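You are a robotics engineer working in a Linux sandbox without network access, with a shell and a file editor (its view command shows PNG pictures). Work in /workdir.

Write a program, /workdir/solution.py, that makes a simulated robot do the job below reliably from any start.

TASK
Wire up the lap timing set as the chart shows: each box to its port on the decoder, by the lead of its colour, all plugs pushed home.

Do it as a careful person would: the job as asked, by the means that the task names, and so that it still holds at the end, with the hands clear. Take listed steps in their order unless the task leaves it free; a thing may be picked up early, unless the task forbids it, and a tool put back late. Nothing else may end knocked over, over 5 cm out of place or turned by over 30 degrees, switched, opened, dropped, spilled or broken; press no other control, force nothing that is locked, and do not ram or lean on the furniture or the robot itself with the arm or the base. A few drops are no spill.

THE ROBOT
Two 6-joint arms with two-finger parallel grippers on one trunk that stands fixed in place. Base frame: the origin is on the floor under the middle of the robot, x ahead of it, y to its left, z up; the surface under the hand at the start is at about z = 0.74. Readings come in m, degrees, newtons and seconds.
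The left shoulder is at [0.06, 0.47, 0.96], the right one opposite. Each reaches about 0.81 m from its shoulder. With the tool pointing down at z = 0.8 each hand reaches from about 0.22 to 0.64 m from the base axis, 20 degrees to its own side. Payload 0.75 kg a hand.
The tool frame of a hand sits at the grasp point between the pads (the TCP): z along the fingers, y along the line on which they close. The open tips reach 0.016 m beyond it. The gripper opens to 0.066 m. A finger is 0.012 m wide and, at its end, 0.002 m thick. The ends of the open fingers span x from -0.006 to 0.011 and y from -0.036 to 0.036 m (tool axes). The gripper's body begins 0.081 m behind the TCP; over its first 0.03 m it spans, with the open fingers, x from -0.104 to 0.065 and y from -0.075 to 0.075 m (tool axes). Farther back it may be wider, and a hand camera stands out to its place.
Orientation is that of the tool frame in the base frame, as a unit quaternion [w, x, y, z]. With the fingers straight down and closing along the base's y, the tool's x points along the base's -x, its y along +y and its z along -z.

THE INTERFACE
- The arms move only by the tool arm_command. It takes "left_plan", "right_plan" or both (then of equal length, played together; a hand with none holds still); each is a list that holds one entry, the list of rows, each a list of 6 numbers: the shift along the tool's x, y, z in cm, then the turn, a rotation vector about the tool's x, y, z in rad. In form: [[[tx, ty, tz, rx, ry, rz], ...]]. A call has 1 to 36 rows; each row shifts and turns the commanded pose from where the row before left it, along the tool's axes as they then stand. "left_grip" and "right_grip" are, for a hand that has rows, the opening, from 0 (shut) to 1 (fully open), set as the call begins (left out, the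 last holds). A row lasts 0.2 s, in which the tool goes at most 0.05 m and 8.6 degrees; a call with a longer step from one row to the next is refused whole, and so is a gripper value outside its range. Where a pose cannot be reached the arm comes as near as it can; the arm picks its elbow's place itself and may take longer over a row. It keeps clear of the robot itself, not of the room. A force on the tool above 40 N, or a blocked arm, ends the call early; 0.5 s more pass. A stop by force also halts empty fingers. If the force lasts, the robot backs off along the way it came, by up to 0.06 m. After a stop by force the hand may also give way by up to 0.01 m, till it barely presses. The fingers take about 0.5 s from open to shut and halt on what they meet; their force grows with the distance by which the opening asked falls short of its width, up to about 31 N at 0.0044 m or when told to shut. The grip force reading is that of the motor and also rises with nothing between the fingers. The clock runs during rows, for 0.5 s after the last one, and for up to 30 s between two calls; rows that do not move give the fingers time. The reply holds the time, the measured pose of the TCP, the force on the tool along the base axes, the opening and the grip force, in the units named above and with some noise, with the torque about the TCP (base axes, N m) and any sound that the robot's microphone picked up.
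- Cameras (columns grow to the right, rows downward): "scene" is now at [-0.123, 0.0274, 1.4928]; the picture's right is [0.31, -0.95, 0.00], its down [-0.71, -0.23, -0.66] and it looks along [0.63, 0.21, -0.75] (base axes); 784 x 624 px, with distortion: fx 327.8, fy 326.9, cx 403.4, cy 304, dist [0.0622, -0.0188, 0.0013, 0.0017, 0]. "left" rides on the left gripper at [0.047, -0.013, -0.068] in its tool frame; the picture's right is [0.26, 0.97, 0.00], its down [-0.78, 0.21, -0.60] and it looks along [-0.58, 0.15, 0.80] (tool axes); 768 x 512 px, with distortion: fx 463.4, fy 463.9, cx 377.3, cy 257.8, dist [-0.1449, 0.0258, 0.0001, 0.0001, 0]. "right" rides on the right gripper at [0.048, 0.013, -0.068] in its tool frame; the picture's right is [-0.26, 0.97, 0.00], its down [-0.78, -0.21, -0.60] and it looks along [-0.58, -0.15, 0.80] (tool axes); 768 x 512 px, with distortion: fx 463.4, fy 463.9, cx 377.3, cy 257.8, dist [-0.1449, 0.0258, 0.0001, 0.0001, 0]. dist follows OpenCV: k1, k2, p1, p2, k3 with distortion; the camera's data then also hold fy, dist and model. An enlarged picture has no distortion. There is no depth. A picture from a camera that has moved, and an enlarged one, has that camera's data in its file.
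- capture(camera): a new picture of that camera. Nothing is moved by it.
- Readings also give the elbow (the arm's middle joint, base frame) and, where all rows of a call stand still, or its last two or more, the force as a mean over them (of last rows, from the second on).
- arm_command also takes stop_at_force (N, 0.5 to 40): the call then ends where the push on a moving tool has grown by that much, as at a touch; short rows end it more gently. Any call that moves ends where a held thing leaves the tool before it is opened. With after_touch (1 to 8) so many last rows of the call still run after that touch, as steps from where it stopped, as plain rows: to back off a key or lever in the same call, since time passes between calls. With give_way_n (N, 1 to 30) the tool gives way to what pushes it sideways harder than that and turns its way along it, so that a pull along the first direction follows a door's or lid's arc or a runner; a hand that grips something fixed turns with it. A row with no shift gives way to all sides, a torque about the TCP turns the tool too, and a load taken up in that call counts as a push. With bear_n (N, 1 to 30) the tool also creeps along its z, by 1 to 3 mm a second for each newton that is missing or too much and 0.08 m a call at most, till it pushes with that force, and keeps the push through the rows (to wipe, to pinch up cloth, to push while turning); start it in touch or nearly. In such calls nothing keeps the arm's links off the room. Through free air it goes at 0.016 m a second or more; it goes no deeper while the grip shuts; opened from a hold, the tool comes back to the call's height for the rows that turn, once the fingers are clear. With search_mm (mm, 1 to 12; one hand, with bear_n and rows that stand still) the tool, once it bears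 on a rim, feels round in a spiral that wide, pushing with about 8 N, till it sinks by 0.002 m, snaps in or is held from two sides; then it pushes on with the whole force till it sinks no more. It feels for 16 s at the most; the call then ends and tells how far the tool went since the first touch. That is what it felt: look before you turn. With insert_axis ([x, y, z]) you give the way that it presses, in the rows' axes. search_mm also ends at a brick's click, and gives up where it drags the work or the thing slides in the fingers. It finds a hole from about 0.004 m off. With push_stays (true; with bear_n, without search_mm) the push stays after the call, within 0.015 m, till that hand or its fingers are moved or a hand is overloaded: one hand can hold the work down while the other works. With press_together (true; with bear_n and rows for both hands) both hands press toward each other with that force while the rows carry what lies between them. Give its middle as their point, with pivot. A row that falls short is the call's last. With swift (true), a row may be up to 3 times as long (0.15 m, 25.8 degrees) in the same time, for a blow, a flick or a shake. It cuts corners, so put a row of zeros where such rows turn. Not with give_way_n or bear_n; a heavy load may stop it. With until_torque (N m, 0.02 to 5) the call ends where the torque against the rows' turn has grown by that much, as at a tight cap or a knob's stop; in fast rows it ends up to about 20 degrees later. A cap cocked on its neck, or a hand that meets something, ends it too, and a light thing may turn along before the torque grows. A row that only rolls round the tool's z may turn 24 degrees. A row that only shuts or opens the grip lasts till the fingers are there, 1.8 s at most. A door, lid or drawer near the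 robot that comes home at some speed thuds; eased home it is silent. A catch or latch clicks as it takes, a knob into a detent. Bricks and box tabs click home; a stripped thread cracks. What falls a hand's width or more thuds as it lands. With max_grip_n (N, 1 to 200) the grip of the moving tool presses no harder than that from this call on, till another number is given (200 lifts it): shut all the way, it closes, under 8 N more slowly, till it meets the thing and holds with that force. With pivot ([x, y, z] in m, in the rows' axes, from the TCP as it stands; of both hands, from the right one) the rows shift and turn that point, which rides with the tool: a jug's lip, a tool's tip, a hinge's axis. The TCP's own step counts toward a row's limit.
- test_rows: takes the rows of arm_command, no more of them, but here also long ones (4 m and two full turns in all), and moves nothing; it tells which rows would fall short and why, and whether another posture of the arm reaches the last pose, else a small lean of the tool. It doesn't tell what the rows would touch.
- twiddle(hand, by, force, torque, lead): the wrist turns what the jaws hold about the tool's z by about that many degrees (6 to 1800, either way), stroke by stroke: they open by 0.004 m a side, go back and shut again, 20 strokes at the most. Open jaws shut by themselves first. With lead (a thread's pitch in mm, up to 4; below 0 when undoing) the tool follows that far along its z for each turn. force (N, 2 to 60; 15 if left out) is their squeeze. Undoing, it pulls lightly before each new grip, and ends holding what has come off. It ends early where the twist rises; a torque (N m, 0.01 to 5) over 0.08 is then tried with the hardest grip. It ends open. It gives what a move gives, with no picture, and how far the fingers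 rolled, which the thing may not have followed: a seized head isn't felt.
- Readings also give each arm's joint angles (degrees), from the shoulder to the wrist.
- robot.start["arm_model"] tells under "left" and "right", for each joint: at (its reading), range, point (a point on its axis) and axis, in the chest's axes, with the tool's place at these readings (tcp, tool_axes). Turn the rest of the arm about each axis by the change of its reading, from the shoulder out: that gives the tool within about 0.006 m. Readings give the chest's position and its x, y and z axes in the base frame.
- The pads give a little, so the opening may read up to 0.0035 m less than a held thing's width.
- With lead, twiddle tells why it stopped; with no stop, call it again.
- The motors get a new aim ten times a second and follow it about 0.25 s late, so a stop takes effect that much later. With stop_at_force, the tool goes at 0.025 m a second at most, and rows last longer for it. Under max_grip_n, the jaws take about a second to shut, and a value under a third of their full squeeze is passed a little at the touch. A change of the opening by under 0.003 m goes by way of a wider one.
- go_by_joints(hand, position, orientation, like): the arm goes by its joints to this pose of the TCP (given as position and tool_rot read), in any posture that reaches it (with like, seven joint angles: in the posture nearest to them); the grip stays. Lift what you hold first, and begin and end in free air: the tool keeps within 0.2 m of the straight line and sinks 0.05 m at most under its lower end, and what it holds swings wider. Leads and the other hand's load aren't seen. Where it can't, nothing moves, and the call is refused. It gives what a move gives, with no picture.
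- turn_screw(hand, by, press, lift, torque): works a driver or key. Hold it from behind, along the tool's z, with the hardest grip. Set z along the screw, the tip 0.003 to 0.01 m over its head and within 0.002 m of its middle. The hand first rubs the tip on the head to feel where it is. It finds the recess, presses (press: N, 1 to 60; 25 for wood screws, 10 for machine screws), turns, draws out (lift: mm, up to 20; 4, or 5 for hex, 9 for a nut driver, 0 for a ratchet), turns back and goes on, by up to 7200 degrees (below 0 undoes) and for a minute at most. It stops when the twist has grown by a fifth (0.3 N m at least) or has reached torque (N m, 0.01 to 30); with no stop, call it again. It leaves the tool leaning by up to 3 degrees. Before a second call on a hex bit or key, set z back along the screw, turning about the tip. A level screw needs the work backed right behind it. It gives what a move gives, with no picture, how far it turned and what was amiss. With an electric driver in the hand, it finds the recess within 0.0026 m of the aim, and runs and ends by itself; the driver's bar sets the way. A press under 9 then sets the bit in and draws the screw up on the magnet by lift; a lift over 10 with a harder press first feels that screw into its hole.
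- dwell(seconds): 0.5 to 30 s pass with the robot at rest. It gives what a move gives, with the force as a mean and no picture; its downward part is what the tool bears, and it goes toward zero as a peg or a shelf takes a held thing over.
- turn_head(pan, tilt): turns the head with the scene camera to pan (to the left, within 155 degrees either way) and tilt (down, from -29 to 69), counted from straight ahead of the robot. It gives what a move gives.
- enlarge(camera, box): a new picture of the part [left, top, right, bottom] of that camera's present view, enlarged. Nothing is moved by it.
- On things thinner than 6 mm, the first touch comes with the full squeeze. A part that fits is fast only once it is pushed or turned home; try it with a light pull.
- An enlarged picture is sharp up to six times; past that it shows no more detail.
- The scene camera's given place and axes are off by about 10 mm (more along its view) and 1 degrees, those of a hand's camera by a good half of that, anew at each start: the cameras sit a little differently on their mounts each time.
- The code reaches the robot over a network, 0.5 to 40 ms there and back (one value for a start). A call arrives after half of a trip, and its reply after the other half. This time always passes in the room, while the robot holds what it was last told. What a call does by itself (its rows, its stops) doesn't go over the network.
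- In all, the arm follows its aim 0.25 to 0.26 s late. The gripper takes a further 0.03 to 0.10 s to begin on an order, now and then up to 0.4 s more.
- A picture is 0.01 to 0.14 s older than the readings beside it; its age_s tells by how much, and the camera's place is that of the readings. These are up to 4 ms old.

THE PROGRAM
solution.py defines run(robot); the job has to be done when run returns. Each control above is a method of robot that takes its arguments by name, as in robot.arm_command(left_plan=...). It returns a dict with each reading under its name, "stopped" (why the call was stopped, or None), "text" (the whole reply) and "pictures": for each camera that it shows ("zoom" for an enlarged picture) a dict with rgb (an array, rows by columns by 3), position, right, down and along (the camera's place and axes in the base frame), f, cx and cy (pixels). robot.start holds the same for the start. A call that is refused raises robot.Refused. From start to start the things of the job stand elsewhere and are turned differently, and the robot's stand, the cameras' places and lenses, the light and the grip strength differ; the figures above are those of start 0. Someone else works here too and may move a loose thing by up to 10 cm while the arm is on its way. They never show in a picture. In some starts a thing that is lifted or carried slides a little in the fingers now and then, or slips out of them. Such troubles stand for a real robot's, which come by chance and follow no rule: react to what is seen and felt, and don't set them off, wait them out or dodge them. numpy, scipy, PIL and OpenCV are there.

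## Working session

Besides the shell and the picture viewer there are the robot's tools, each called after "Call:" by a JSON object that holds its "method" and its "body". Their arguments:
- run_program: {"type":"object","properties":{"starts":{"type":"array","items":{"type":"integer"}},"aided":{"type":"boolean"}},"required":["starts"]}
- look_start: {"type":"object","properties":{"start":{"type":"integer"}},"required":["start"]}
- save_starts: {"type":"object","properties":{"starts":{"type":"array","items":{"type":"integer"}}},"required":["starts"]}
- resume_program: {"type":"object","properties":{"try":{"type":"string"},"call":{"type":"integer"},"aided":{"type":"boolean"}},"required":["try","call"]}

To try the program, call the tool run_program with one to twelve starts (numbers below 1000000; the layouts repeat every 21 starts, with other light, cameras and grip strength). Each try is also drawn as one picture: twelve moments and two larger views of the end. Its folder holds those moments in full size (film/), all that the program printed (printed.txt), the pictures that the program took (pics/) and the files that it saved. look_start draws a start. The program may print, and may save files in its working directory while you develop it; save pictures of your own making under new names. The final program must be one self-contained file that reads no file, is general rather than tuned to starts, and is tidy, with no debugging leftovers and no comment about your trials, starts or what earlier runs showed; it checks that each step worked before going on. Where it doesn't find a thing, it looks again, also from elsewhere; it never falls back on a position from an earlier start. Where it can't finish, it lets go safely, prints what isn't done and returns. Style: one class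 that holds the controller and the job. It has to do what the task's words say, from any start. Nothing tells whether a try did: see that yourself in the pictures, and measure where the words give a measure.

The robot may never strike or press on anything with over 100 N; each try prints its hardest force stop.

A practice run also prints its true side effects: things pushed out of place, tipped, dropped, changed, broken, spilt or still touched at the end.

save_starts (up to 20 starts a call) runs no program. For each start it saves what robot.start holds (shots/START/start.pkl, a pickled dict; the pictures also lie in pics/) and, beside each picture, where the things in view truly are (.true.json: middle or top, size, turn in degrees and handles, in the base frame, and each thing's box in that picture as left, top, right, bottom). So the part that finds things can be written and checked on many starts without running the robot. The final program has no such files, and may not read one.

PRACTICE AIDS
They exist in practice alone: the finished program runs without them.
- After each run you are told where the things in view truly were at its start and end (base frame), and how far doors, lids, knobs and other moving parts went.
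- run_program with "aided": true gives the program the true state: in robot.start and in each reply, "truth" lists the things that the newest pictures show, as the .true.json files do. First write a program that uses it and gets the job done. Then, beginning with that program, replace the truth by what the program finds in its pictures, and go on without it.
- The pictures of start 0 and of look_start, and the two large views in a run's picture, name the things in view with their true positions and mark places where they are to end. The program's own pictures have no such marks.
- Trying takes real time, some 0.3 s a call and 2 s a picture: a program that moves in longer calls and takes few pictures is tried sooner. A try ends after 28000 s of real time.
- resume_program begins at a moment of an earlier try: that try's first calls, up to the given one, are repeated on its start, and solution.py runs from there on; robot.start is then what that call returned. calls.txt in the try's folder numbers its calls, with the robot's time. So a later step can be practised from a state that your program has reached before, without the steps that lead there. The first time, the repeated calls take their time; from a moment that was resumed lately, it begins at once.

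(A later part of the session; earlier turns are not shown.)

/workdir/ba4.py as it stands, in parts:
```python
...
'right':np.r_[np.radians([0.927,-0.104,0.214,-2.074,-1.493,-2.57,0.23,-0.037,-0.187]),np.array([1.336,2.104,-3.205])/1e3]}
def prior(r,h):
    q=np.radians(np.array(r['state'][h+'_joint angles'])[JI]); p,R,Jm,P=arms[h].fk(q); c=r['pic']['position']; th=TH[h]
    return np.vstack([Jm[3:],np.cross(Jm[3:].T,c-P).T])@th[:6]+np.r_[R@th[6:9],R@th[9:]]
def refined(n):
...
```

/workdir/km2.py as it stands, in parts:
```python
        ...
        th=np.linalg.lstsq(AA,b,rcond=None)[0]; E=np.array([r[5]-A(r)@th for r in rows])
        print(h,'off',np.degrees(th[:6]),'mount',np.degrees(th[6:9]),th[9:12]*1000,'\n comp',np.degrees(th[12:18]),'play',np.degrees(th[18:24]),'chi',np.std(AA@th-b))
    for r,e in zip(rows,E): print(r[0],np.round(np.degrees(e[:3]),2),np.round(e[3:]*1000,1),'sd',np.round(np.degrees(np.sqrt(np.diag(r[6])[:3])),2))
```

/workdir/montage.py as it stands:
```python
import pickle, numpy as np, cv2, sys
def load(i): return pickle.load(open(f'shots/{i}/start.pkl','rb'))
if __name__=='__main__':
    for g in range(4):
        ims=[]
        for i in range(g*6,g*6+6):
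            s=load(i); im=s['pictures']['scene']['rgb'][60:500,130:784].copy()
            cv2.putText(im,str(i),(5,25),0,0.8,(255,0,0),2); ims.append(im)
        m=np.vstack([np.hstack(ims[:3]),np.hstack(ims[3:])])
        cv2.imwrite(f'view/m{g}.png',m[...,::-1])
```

View /workdir/view/a.png

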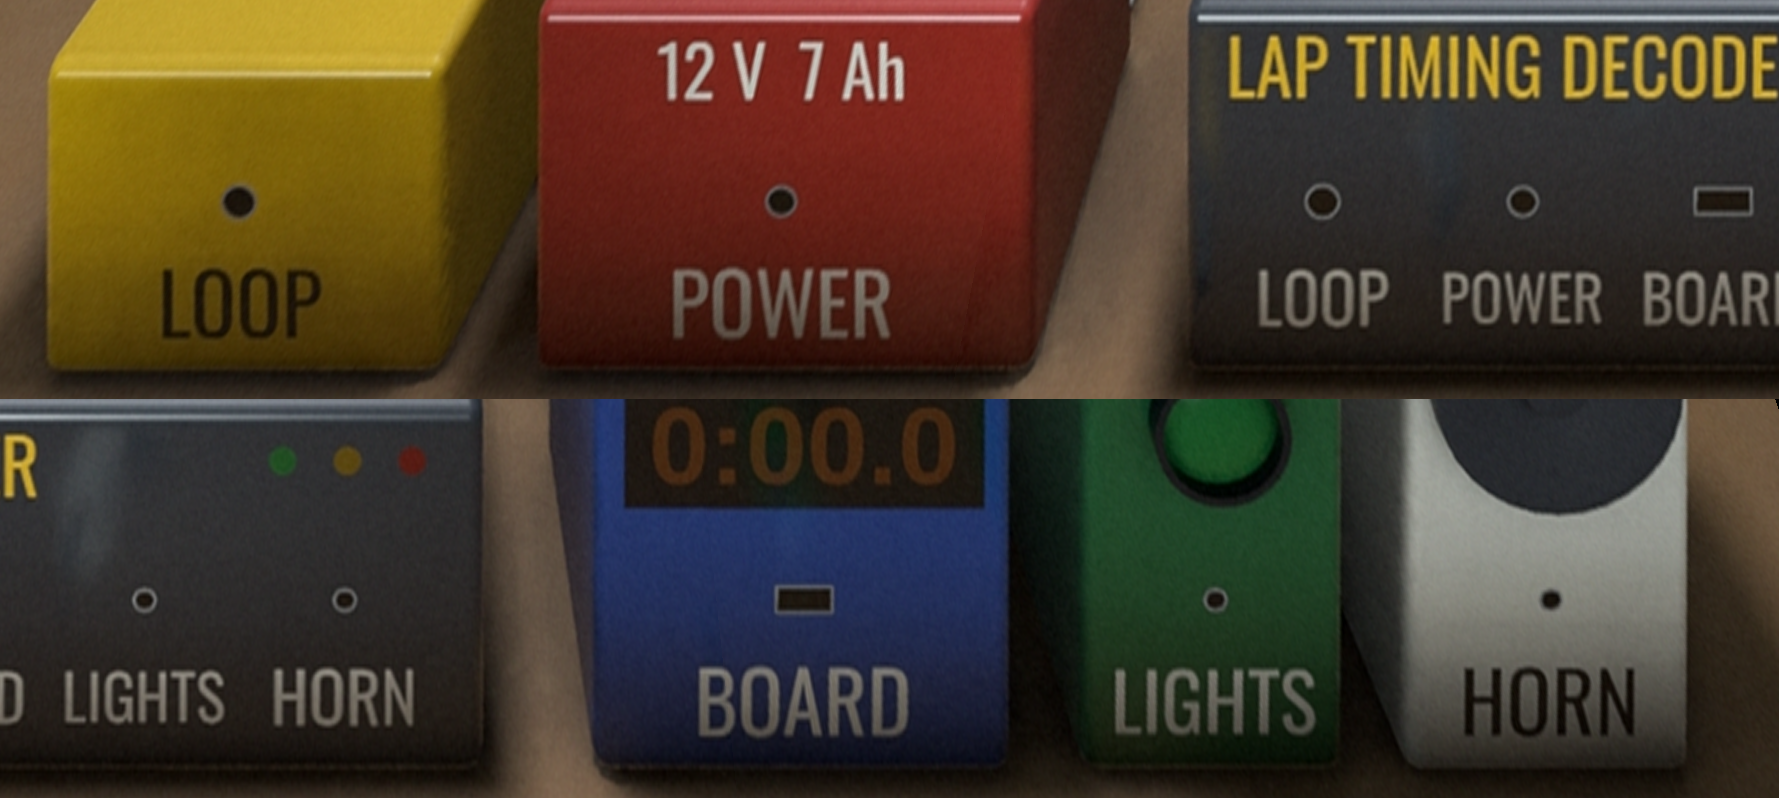

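View /workdir/view/b.png

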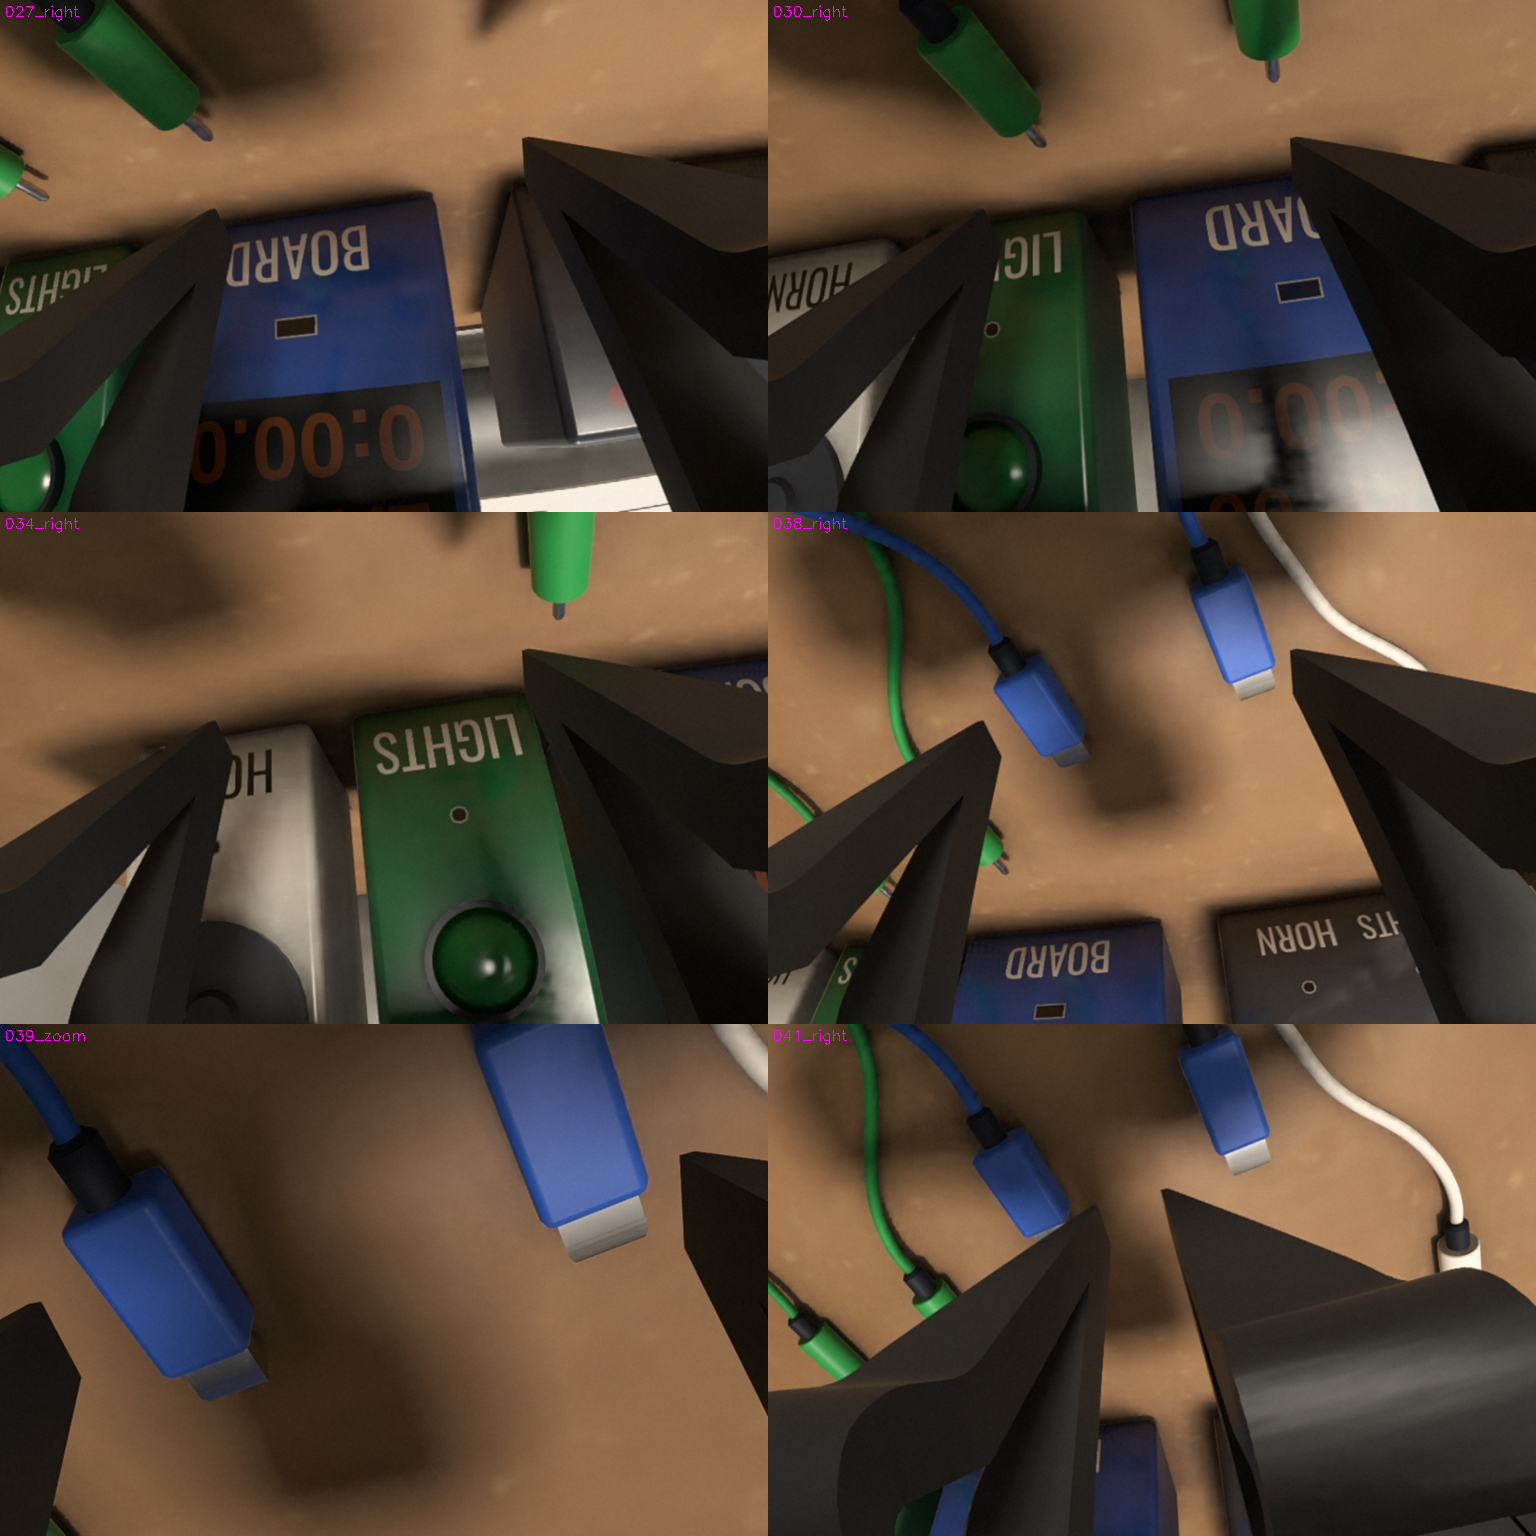

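```bash
cd /workdir; sed -i "s/        print(h,'off',np.degrees(th\[:6\])/        if not useg: pickle.dump(th,open(f'th_{h}.pkl','wb'))\n&/" km2.py; python3 km2.py >/dev/null; python3 - <<'E'
import re
s=open('/workdir/ba4.py').read()
a=s.index("TH={"); b=s.index("def prior")
s=s[:a]+"TH={h:pickle.load(open(f'th_{h}.pkl','rb')) for h in arms}\n"+s[b:]
s=s.replace("R@th[9:]]","R@th[9:12]]+th[24:]")
open('/workdir/ba4.py','w').write(s)
E
python3 -c "
import pickle
for h in('left','right'): print(pickle.load(open(f'/workdir/th_{h}.pkl','rb'))[24:].round(4))"; python3 ba4.py 2>&1 | tail -8 | cut -c1-200
```

```text
[-0.0003 -0.0036  0.0003 -0.0065  0.0002  0.0007]
[ 0.0016 -0.     -0.     -0.0051  0.0011 -0.0009]
yellow plug [-0.021 -0.029  0.133]
yellow plug [-0.005  0.028  0.162]
white plug [ 0.016 -0.006  0.129]
white plug [-0.001  0.002  0.128]
green plug [-0.017 -0.034  0.216]
green plug [-0.003 -0.167  0.172]
blue plug [ 0.048 -0.038  0.179]
red plug [0.069 0.046 0.168]
```

```bash
cd /workdir; python3 -c "
import cv2,numpy as np
a=cv2.imread('view/a.png');b=cv2.imread('view/b.png'); a=cv2.resize(a,(1602,int(a.shape[0]*1602/a.shape[1]))); cv2.imwrite('view/a.png',np.vstack([a,b]))"
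```

```text
(no output)
```

View /workdir/view/a.png

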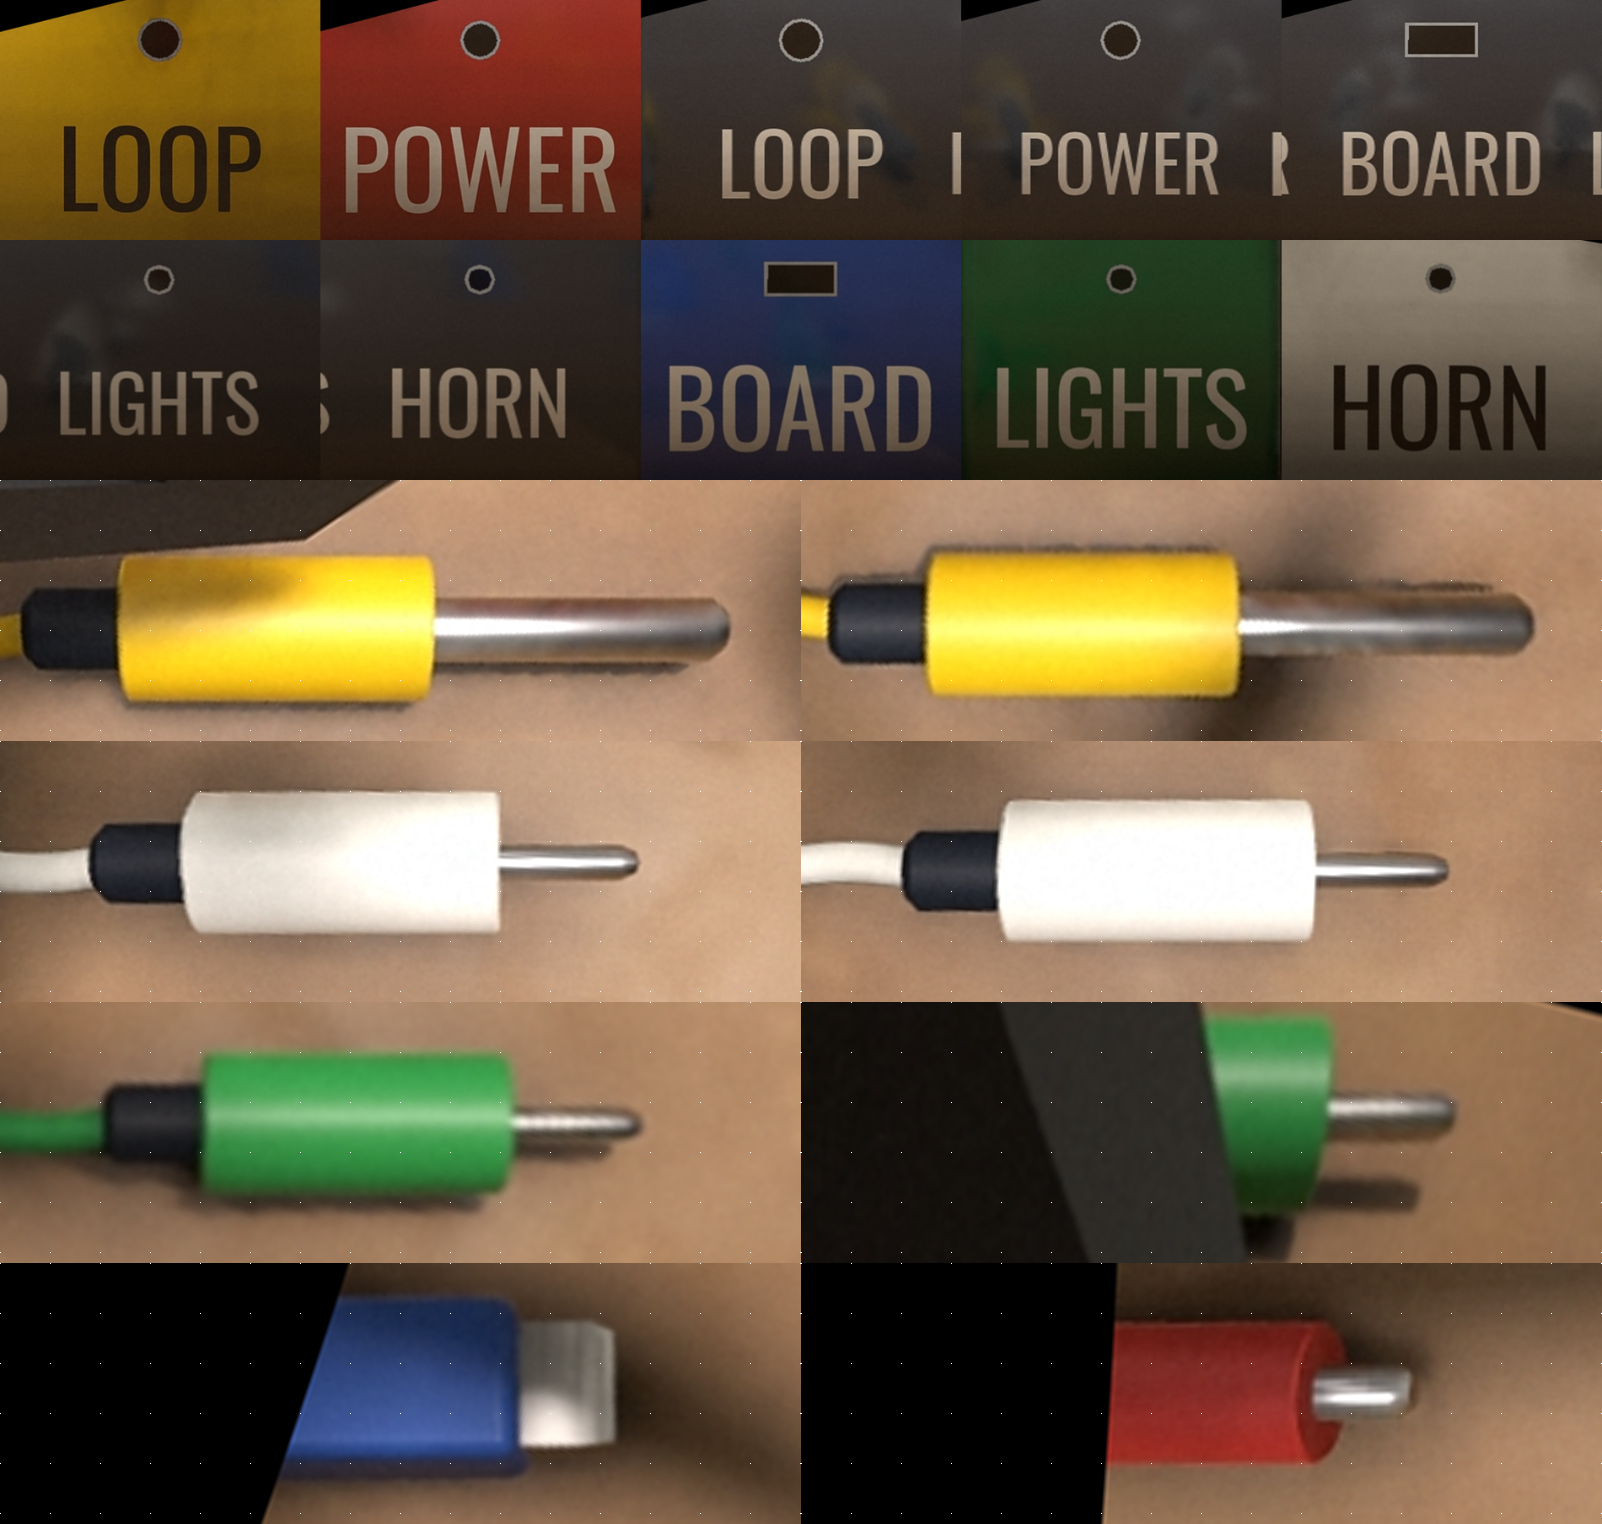

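```bash
cd /workdir
cat > gl.py <<'E'
import pickle,numpy as np,cv2
np.set_printoptions(precision=2,suppress=True,linewidth=200)
ims=pickle.load(open('labels.pkl','rb')); TXT='LOOP POWER LOOP POWER BOARD LIGHTS HORN BOARD LIGHTS HORN'.split(); S=.05
inst={}; lab=[]
for i,(im,t) in enumerate(zip(ims,TXT)):
    g=cv2.GaussianBlur(im.astype(np.float32).mean(2),(0,0),1.5); 
    if i in(0,9): g=-g
    k=np.ones((1,121),np.uint8); lo=cv2.blur(cv2.morphologyEx(g,cv2.MORPH_OPEN,k),(61,15)); th=g-lo
    hi=cv2.blur(cv2.dilate(th,np.ones((41,161),np.uint8)),(61,21)); m=((th>.5*hi)&(hi>8)).astype(np.uint8); m[:440]=0; m[900:]=0
    n,l,st,ce=cv2.connectedComponentsWithStats(m)
    ids=sorted([j for j in range(1,n) if st[j,3]>220 and abs(ce[j,0]-640)<(480 if 2<=i<=6 else 600)],key=lambda j:ce[j,0]); assert len(ids)==len(t),(i,len(ids))
    flat=[j for j,c in zip(ids,t) if c not in 'OGS']; top=np.median([st[j,1] for j in flat])-.5; bot=np.median([st[j,1]+st[j,3] for j in flat])-.5; H=bot-top
    lab.append((H,bot,[ce[j] for j in ids]))
    for j,c in zip(ids,t): inst.setdefault(c,[]).append((i,l==j,H,bot,st[j,0]-.5,ce[j]))
    gg=g[160-100:161+100,640-170:641+170]; gg=-gg if i in(0,9) else gg
    print(i,t,'cap %.2f base %.2f'%(H*S,-(bot-160)*S),'prof',[int(v) for v in gg[100,170::8]][:21])
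GL={};CE={}
for c,v in inst.items():
    i,m,H,bot,x0,ce=sorted(v,key=lambda e:[1,7,8,9,0,2,4,3,5,6].index(e[0]))[0]
    big=cv2.resize(cv2.GaussianBlur(m.astype(np.float32),(0,0),1.5),None,fx=3,fy=3)>.5
    cs,_=cv2.findContours(big.astype(np.uint8),cv2.RETR_LIST,cv2.CHAIN_APPROX_NONE); polys=[]
    for k in sorted(cs,key=lambda k:-len(k)):
        a=(cv2.approxPolyDP(k,H*3*.019,True)[:,0]+.5)/3-.5
        a=np.round(np.c_[a[:,0]-x0,bot-a[:,1]]/H*100).astype(int)
        for ax in(0,1):
            for e in range(len(a)):
                if 0<abs(a[e,ax]-a[e-1,ax])<=1 and abs(a[e,1-ax]-a[e-1,1-ax])>7: a[e,ax]=a[e-1,ax]
        polys.append(a)
    GL[c]=polys; cv=np.zeros((1300,1100),np.uint8); cv2.fillPoly(cv,[p*10+100 for p in polys],1); M=cv2.moments(cv); CE[c]=(np.array([M['m10'],M['m01']])/M['m00']-100)/10
    print(f'    "{c}": "'+' | '.join(' '.join(f'{x},{y}' for x,y in p) for p in polys)+'",')
W={}
for i,((H,bot,ces),t) in enumerate(zip(lab,TXT)):
    W.setdefault(t,[]).append((i,H*S,np.array([(ce[0]-640)*S-CE[c][0]*H*S/100 for ce,c in zip(ces,t)]),np.array([-(ce[1]-160)*S-CE[c][1]*H*S/100 for ce,c in zip(ces,t)])))
for t,v in W.items():
    o=np.round(np.mean([x/H*100 for i,H,x,y in v],0)).astype(int); print(t,o.tolist())
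    for i,H,x,y in v:
        k,b=np.polyfit(o/100,x,1); print('  ',i,'H %.2f k %.2f b %.2f'%(H,k,b),x-H*o/100,y)
E
python3 gl.py
```

```text
Traceback (most recent call last):
  File "/workdir/gl.py", line 11, in <module>
    ids=sorted([j for j in range(1,n) if st[j,3]>220 and abs(ce[j,0]-640)<(480 if 2<=i<=6 else 600)],key=lambda j:ce[j,0]); assert len(ids)==len(t),(i,len(ids))
                                                                                                                                   ^^^^^^^^^^^^^^^^
AssertionError: (0, 5)
```

```bash
cd /workdir; ls; cat kin.py exp.py geo.py
```

```text
__pycache__
ba1.py
ba2.py
ba3.py
ba4.py
ba6.pkl
exp.py
geo.py
gl.py
kin.py
km.py
km2.py
labels.pkl
mont.py
montage.py
mosaic0.png
pics
pk.py
reg6.pkl
runs
shots
solution.py
start0
t1.py
th_left.pkl
th_right.pkl
view
import numpy as np
from scipy.spatial.transform import Rotation as Rot
from montage import load
J=[0,1,3,4,5,6]
class Arm:
    def __init__(s,m,chest=(0,0,.96)):
        s.at=np.radians(np.array(m['at'])[J]); s.pt=np.array(m['point'])[J]+chest; s.ax=np.array(m['axis'])[J]; s.ax/=np.linalg.norm(s.ax,axis=1,keepdims=True)
        s.tcp=np.array(m['tcp'])+chest; s.R=Rot.from_matrix(np.array(m['tool_axes']).T).as_matrix(); s.lim=np.radians(np.array(m['range'])[J])
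    def fk(s,q):
        R=np.eye(3);t=np.zeros(3);A=[];P=[]
        for i in range(6):
            A.append(R@s.ax[i]);P.append(R@s.pt[i]+t)
            Ri=Rot.from_rotvec(s.ax[i]*(q[i]-s.at[i])).as_matrix()
            t=t+R@(s.pt[i]-Ri@s.pt[i]);R=R@Ri
        p=R@s.tcp+t;A=np.array(A);P=np.array(P)
        return p,R@s.R,np.vstack([np.cross(A,p-P).T,A.T]),P
    def ik(s,p,R,q):
        q=q.copy()
        for i in range(100):
            p1,R1,Jm,_=s.fk(q); e=np.r_[p-p1,Rot.from_matrix(R@R1.T).as_rotvec()]
            if np.abs(e).max()<1e-6: break
            dq=np.linalg.solve(Jm.T@Jm+1e-6*np.eye(6),Jm.T@e); q+=dq*min(1,.3/np.abs(dq).max())
        return q
def frame(yaw,tilt,flip=True):
    y,a=np.radians([yaw,tilt])
    z=np.array([np.sin(a)*np.cos(y),np.sin(a)*np.sin(y),-np.cos(a)]); yy=np.array([-np.sin(y),np.cos(y),0])*(-1 if flip else 1)
    return np.c_[np.cross(yy,z),yy,z]
if __name__=='__main__':
    np.set_printoptions(precision=0,suppress=True,linewidth=200)
    s=load(0); a=Arm(s['arm_model']['left'])
    wrap=lambda q:(q+180)%360-180
    def show(p,yaw,t):
        q=np.degrees(a.ik(np.array(p),frame(yaw,t),np.radians([30,20,110,-50,30,-100.]))); q=wrap(q)
        if q[4]<0: q=wrap(q*[1,1,1,1,-1,1]+[0,0,0,180,0,180])
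        print(p,yaw,t,q,wrap(q*[1,1,1,1,-1,1]+[0,0,0,180,0,180])[3:])
    for y in[.47,.41,.35,.28,.15,.05,-.05,-.15]:
        for x in[.5,.56]: show([x,y,.793],0,38)
    for x in[.34,.46]:
      for y in[.43,.3,.15,0]:
        for yaw in[-40,0,40]: show([x,y,.756],yaw,38)
import numpy as np, pickle, time
from scipy.spatial.transform import Rotation as Rot
from kin import Arm, frame, J as JI
np.set_printoptions(precision=4,suppress=True,linewidth=200)
class X:
    def __init__(s,r):
        s.r=r; s.last=r.start; s.cmd={h:s.pose(h) for h in('left','right')}; s.n=0; s.log=[]
        m=r.start.get('arm_model') or pickle.load(open('/workdir/shots/0/start.pkl','rb'))['arm_model']
        s.arm={h:Arm(m[h]) for h in('left','right')}; s.quiet=False
    def pose(s,h):
        return np.array(s.last[h+'_position']),Rot.from_quat(s.last[h+'_tool_rot'],scalar_first=True).as_matrix()
    def q(s,h): return np.radians(np.array(s.last[h+'_joint angles'])[JI])
    def say(s,h,tag):
        p,R=s.cmd[h]; pm,Rm=s.pose(h)
        s.log.append(dict(h=h,tag=tag,cmd=s.cmd[h],rep={k:v for k,v in s.last.items() if k not in('pictures',)}))
        if not s.quiet: print(tag,h,p,'err',np.round((pm-p)*1000,1),np.round(np.degrees(Rot.from_matrix(Rm@R.T).as_rotvec()),1),'F',s.last[h+'_wrist_force'],s.last['stopped'],s.last['time_s'],np.round(np.degrees(s.q(h)),1),s.last[h+'_finger_gap'])
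    def rows(s,h,poses):
        p0,R0=s.cmd[h]; rows=[]
        for p,R in poses:
            rows.append([float(v) for v in (*(R0.T@(p-p0)*100),*Rot.from_matrix(R0.T@R).as_rotvec())]); p0,R0=p,R
        s.cmd[h]=(p0,R0); return rows
    def move(s,h,p,R=None,step=0.03,still=2,**kw):
        p0,R0=s.cmd[h]; p=np.array(p,float); R=R0 if R is None else R; rv=Rot.from_matrix(R0.T@R).as_rotvec()
        n=int(max(1,np.ceil(np.linalg.norm(p-p0)/step),np.ceil(np.linalg.norm(rv)/0.12)))
        poses=[(p0+(p-p0)*i/n,R0@Rot.from_rotvec(rv*i/n).as_matrix()) for i in range(1,n+1)]+[(p,R)]*still
        s.last=s.r.arm_command(**{h+'_plan':[s.rows(h,poses)]},**kw); s.say(h,'move')
    def jgo(s,h,p,R,like):
        s.last=s.r.go_by_joints(hand=h,position=[float(v) for v in p],orientation=[float(v) for v in Rot.from_matrix(R).as_quat(scalar_first=True)],like=[float(v) for v in like])
        s.cmd[h]=(np.array(p,float),R); s.say(h,'jgo')
    def keep(s,rep,name):
        rep=dict(rep); rep['state']={k:v for k,v in s.last.items() if k not in('pictures','truth')}
        pickle.dump(rep,open(f'{s.n:02d}_{name}.pkl','wb')); s.n+=1
    def cap(s,c):
        rep=s.r.capture(camera=c); s.keep(rep,c); return rep['pictures'][c]
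    def zoom(s,c,box):
        rep=s.r.enlarge(camera=c,box=[int(b) for b in box]); s.keep(rep,c+'_zoom'); return rep['pictures']['zoom']
    def done(s): pickle.dump(s.log,open('log.pkl','wb'))
import numpy as np, cv2
from scipy.spatial.transform import Rotation as Rot
def K(p): return np.array([[p['f'],0,p['cx']],[0,p.get('fy',p['f']),p['cy']],[0,0,1.]])
def D(p): return np.array(p.get('dist',[0,0,0,0,0]),float)
def Rc(p): return np.array([p['right'],p['down'],p['along']],float).T
def ray(p,uv):
    n=cv2.undistortPointsIter(np.array(uv,float).reshape(-1,1,2),K(p),D(p),None,None,(3,50,1e-9)).reshape(-1,2)
    d=np.c_[n,np.ones(len(n))]@Rc(p).T
    return d/np.linalg.norm(d,axis=1,keepdims=True)
def onz(p,uv,z):
    d=ray(p,uv); o=np.array(p['position']); return o+d*((z-o[2])/d[:,2])[:,None]
def proj(p,X):
    X=(np.array(X,float).reshape(-1,3)-p['position'])@Rc(p)
    return cv2.projectPoints(X,np.zeros(3),np.zeros(3),K(p),D(p))[0].reshape(-1,2)
```

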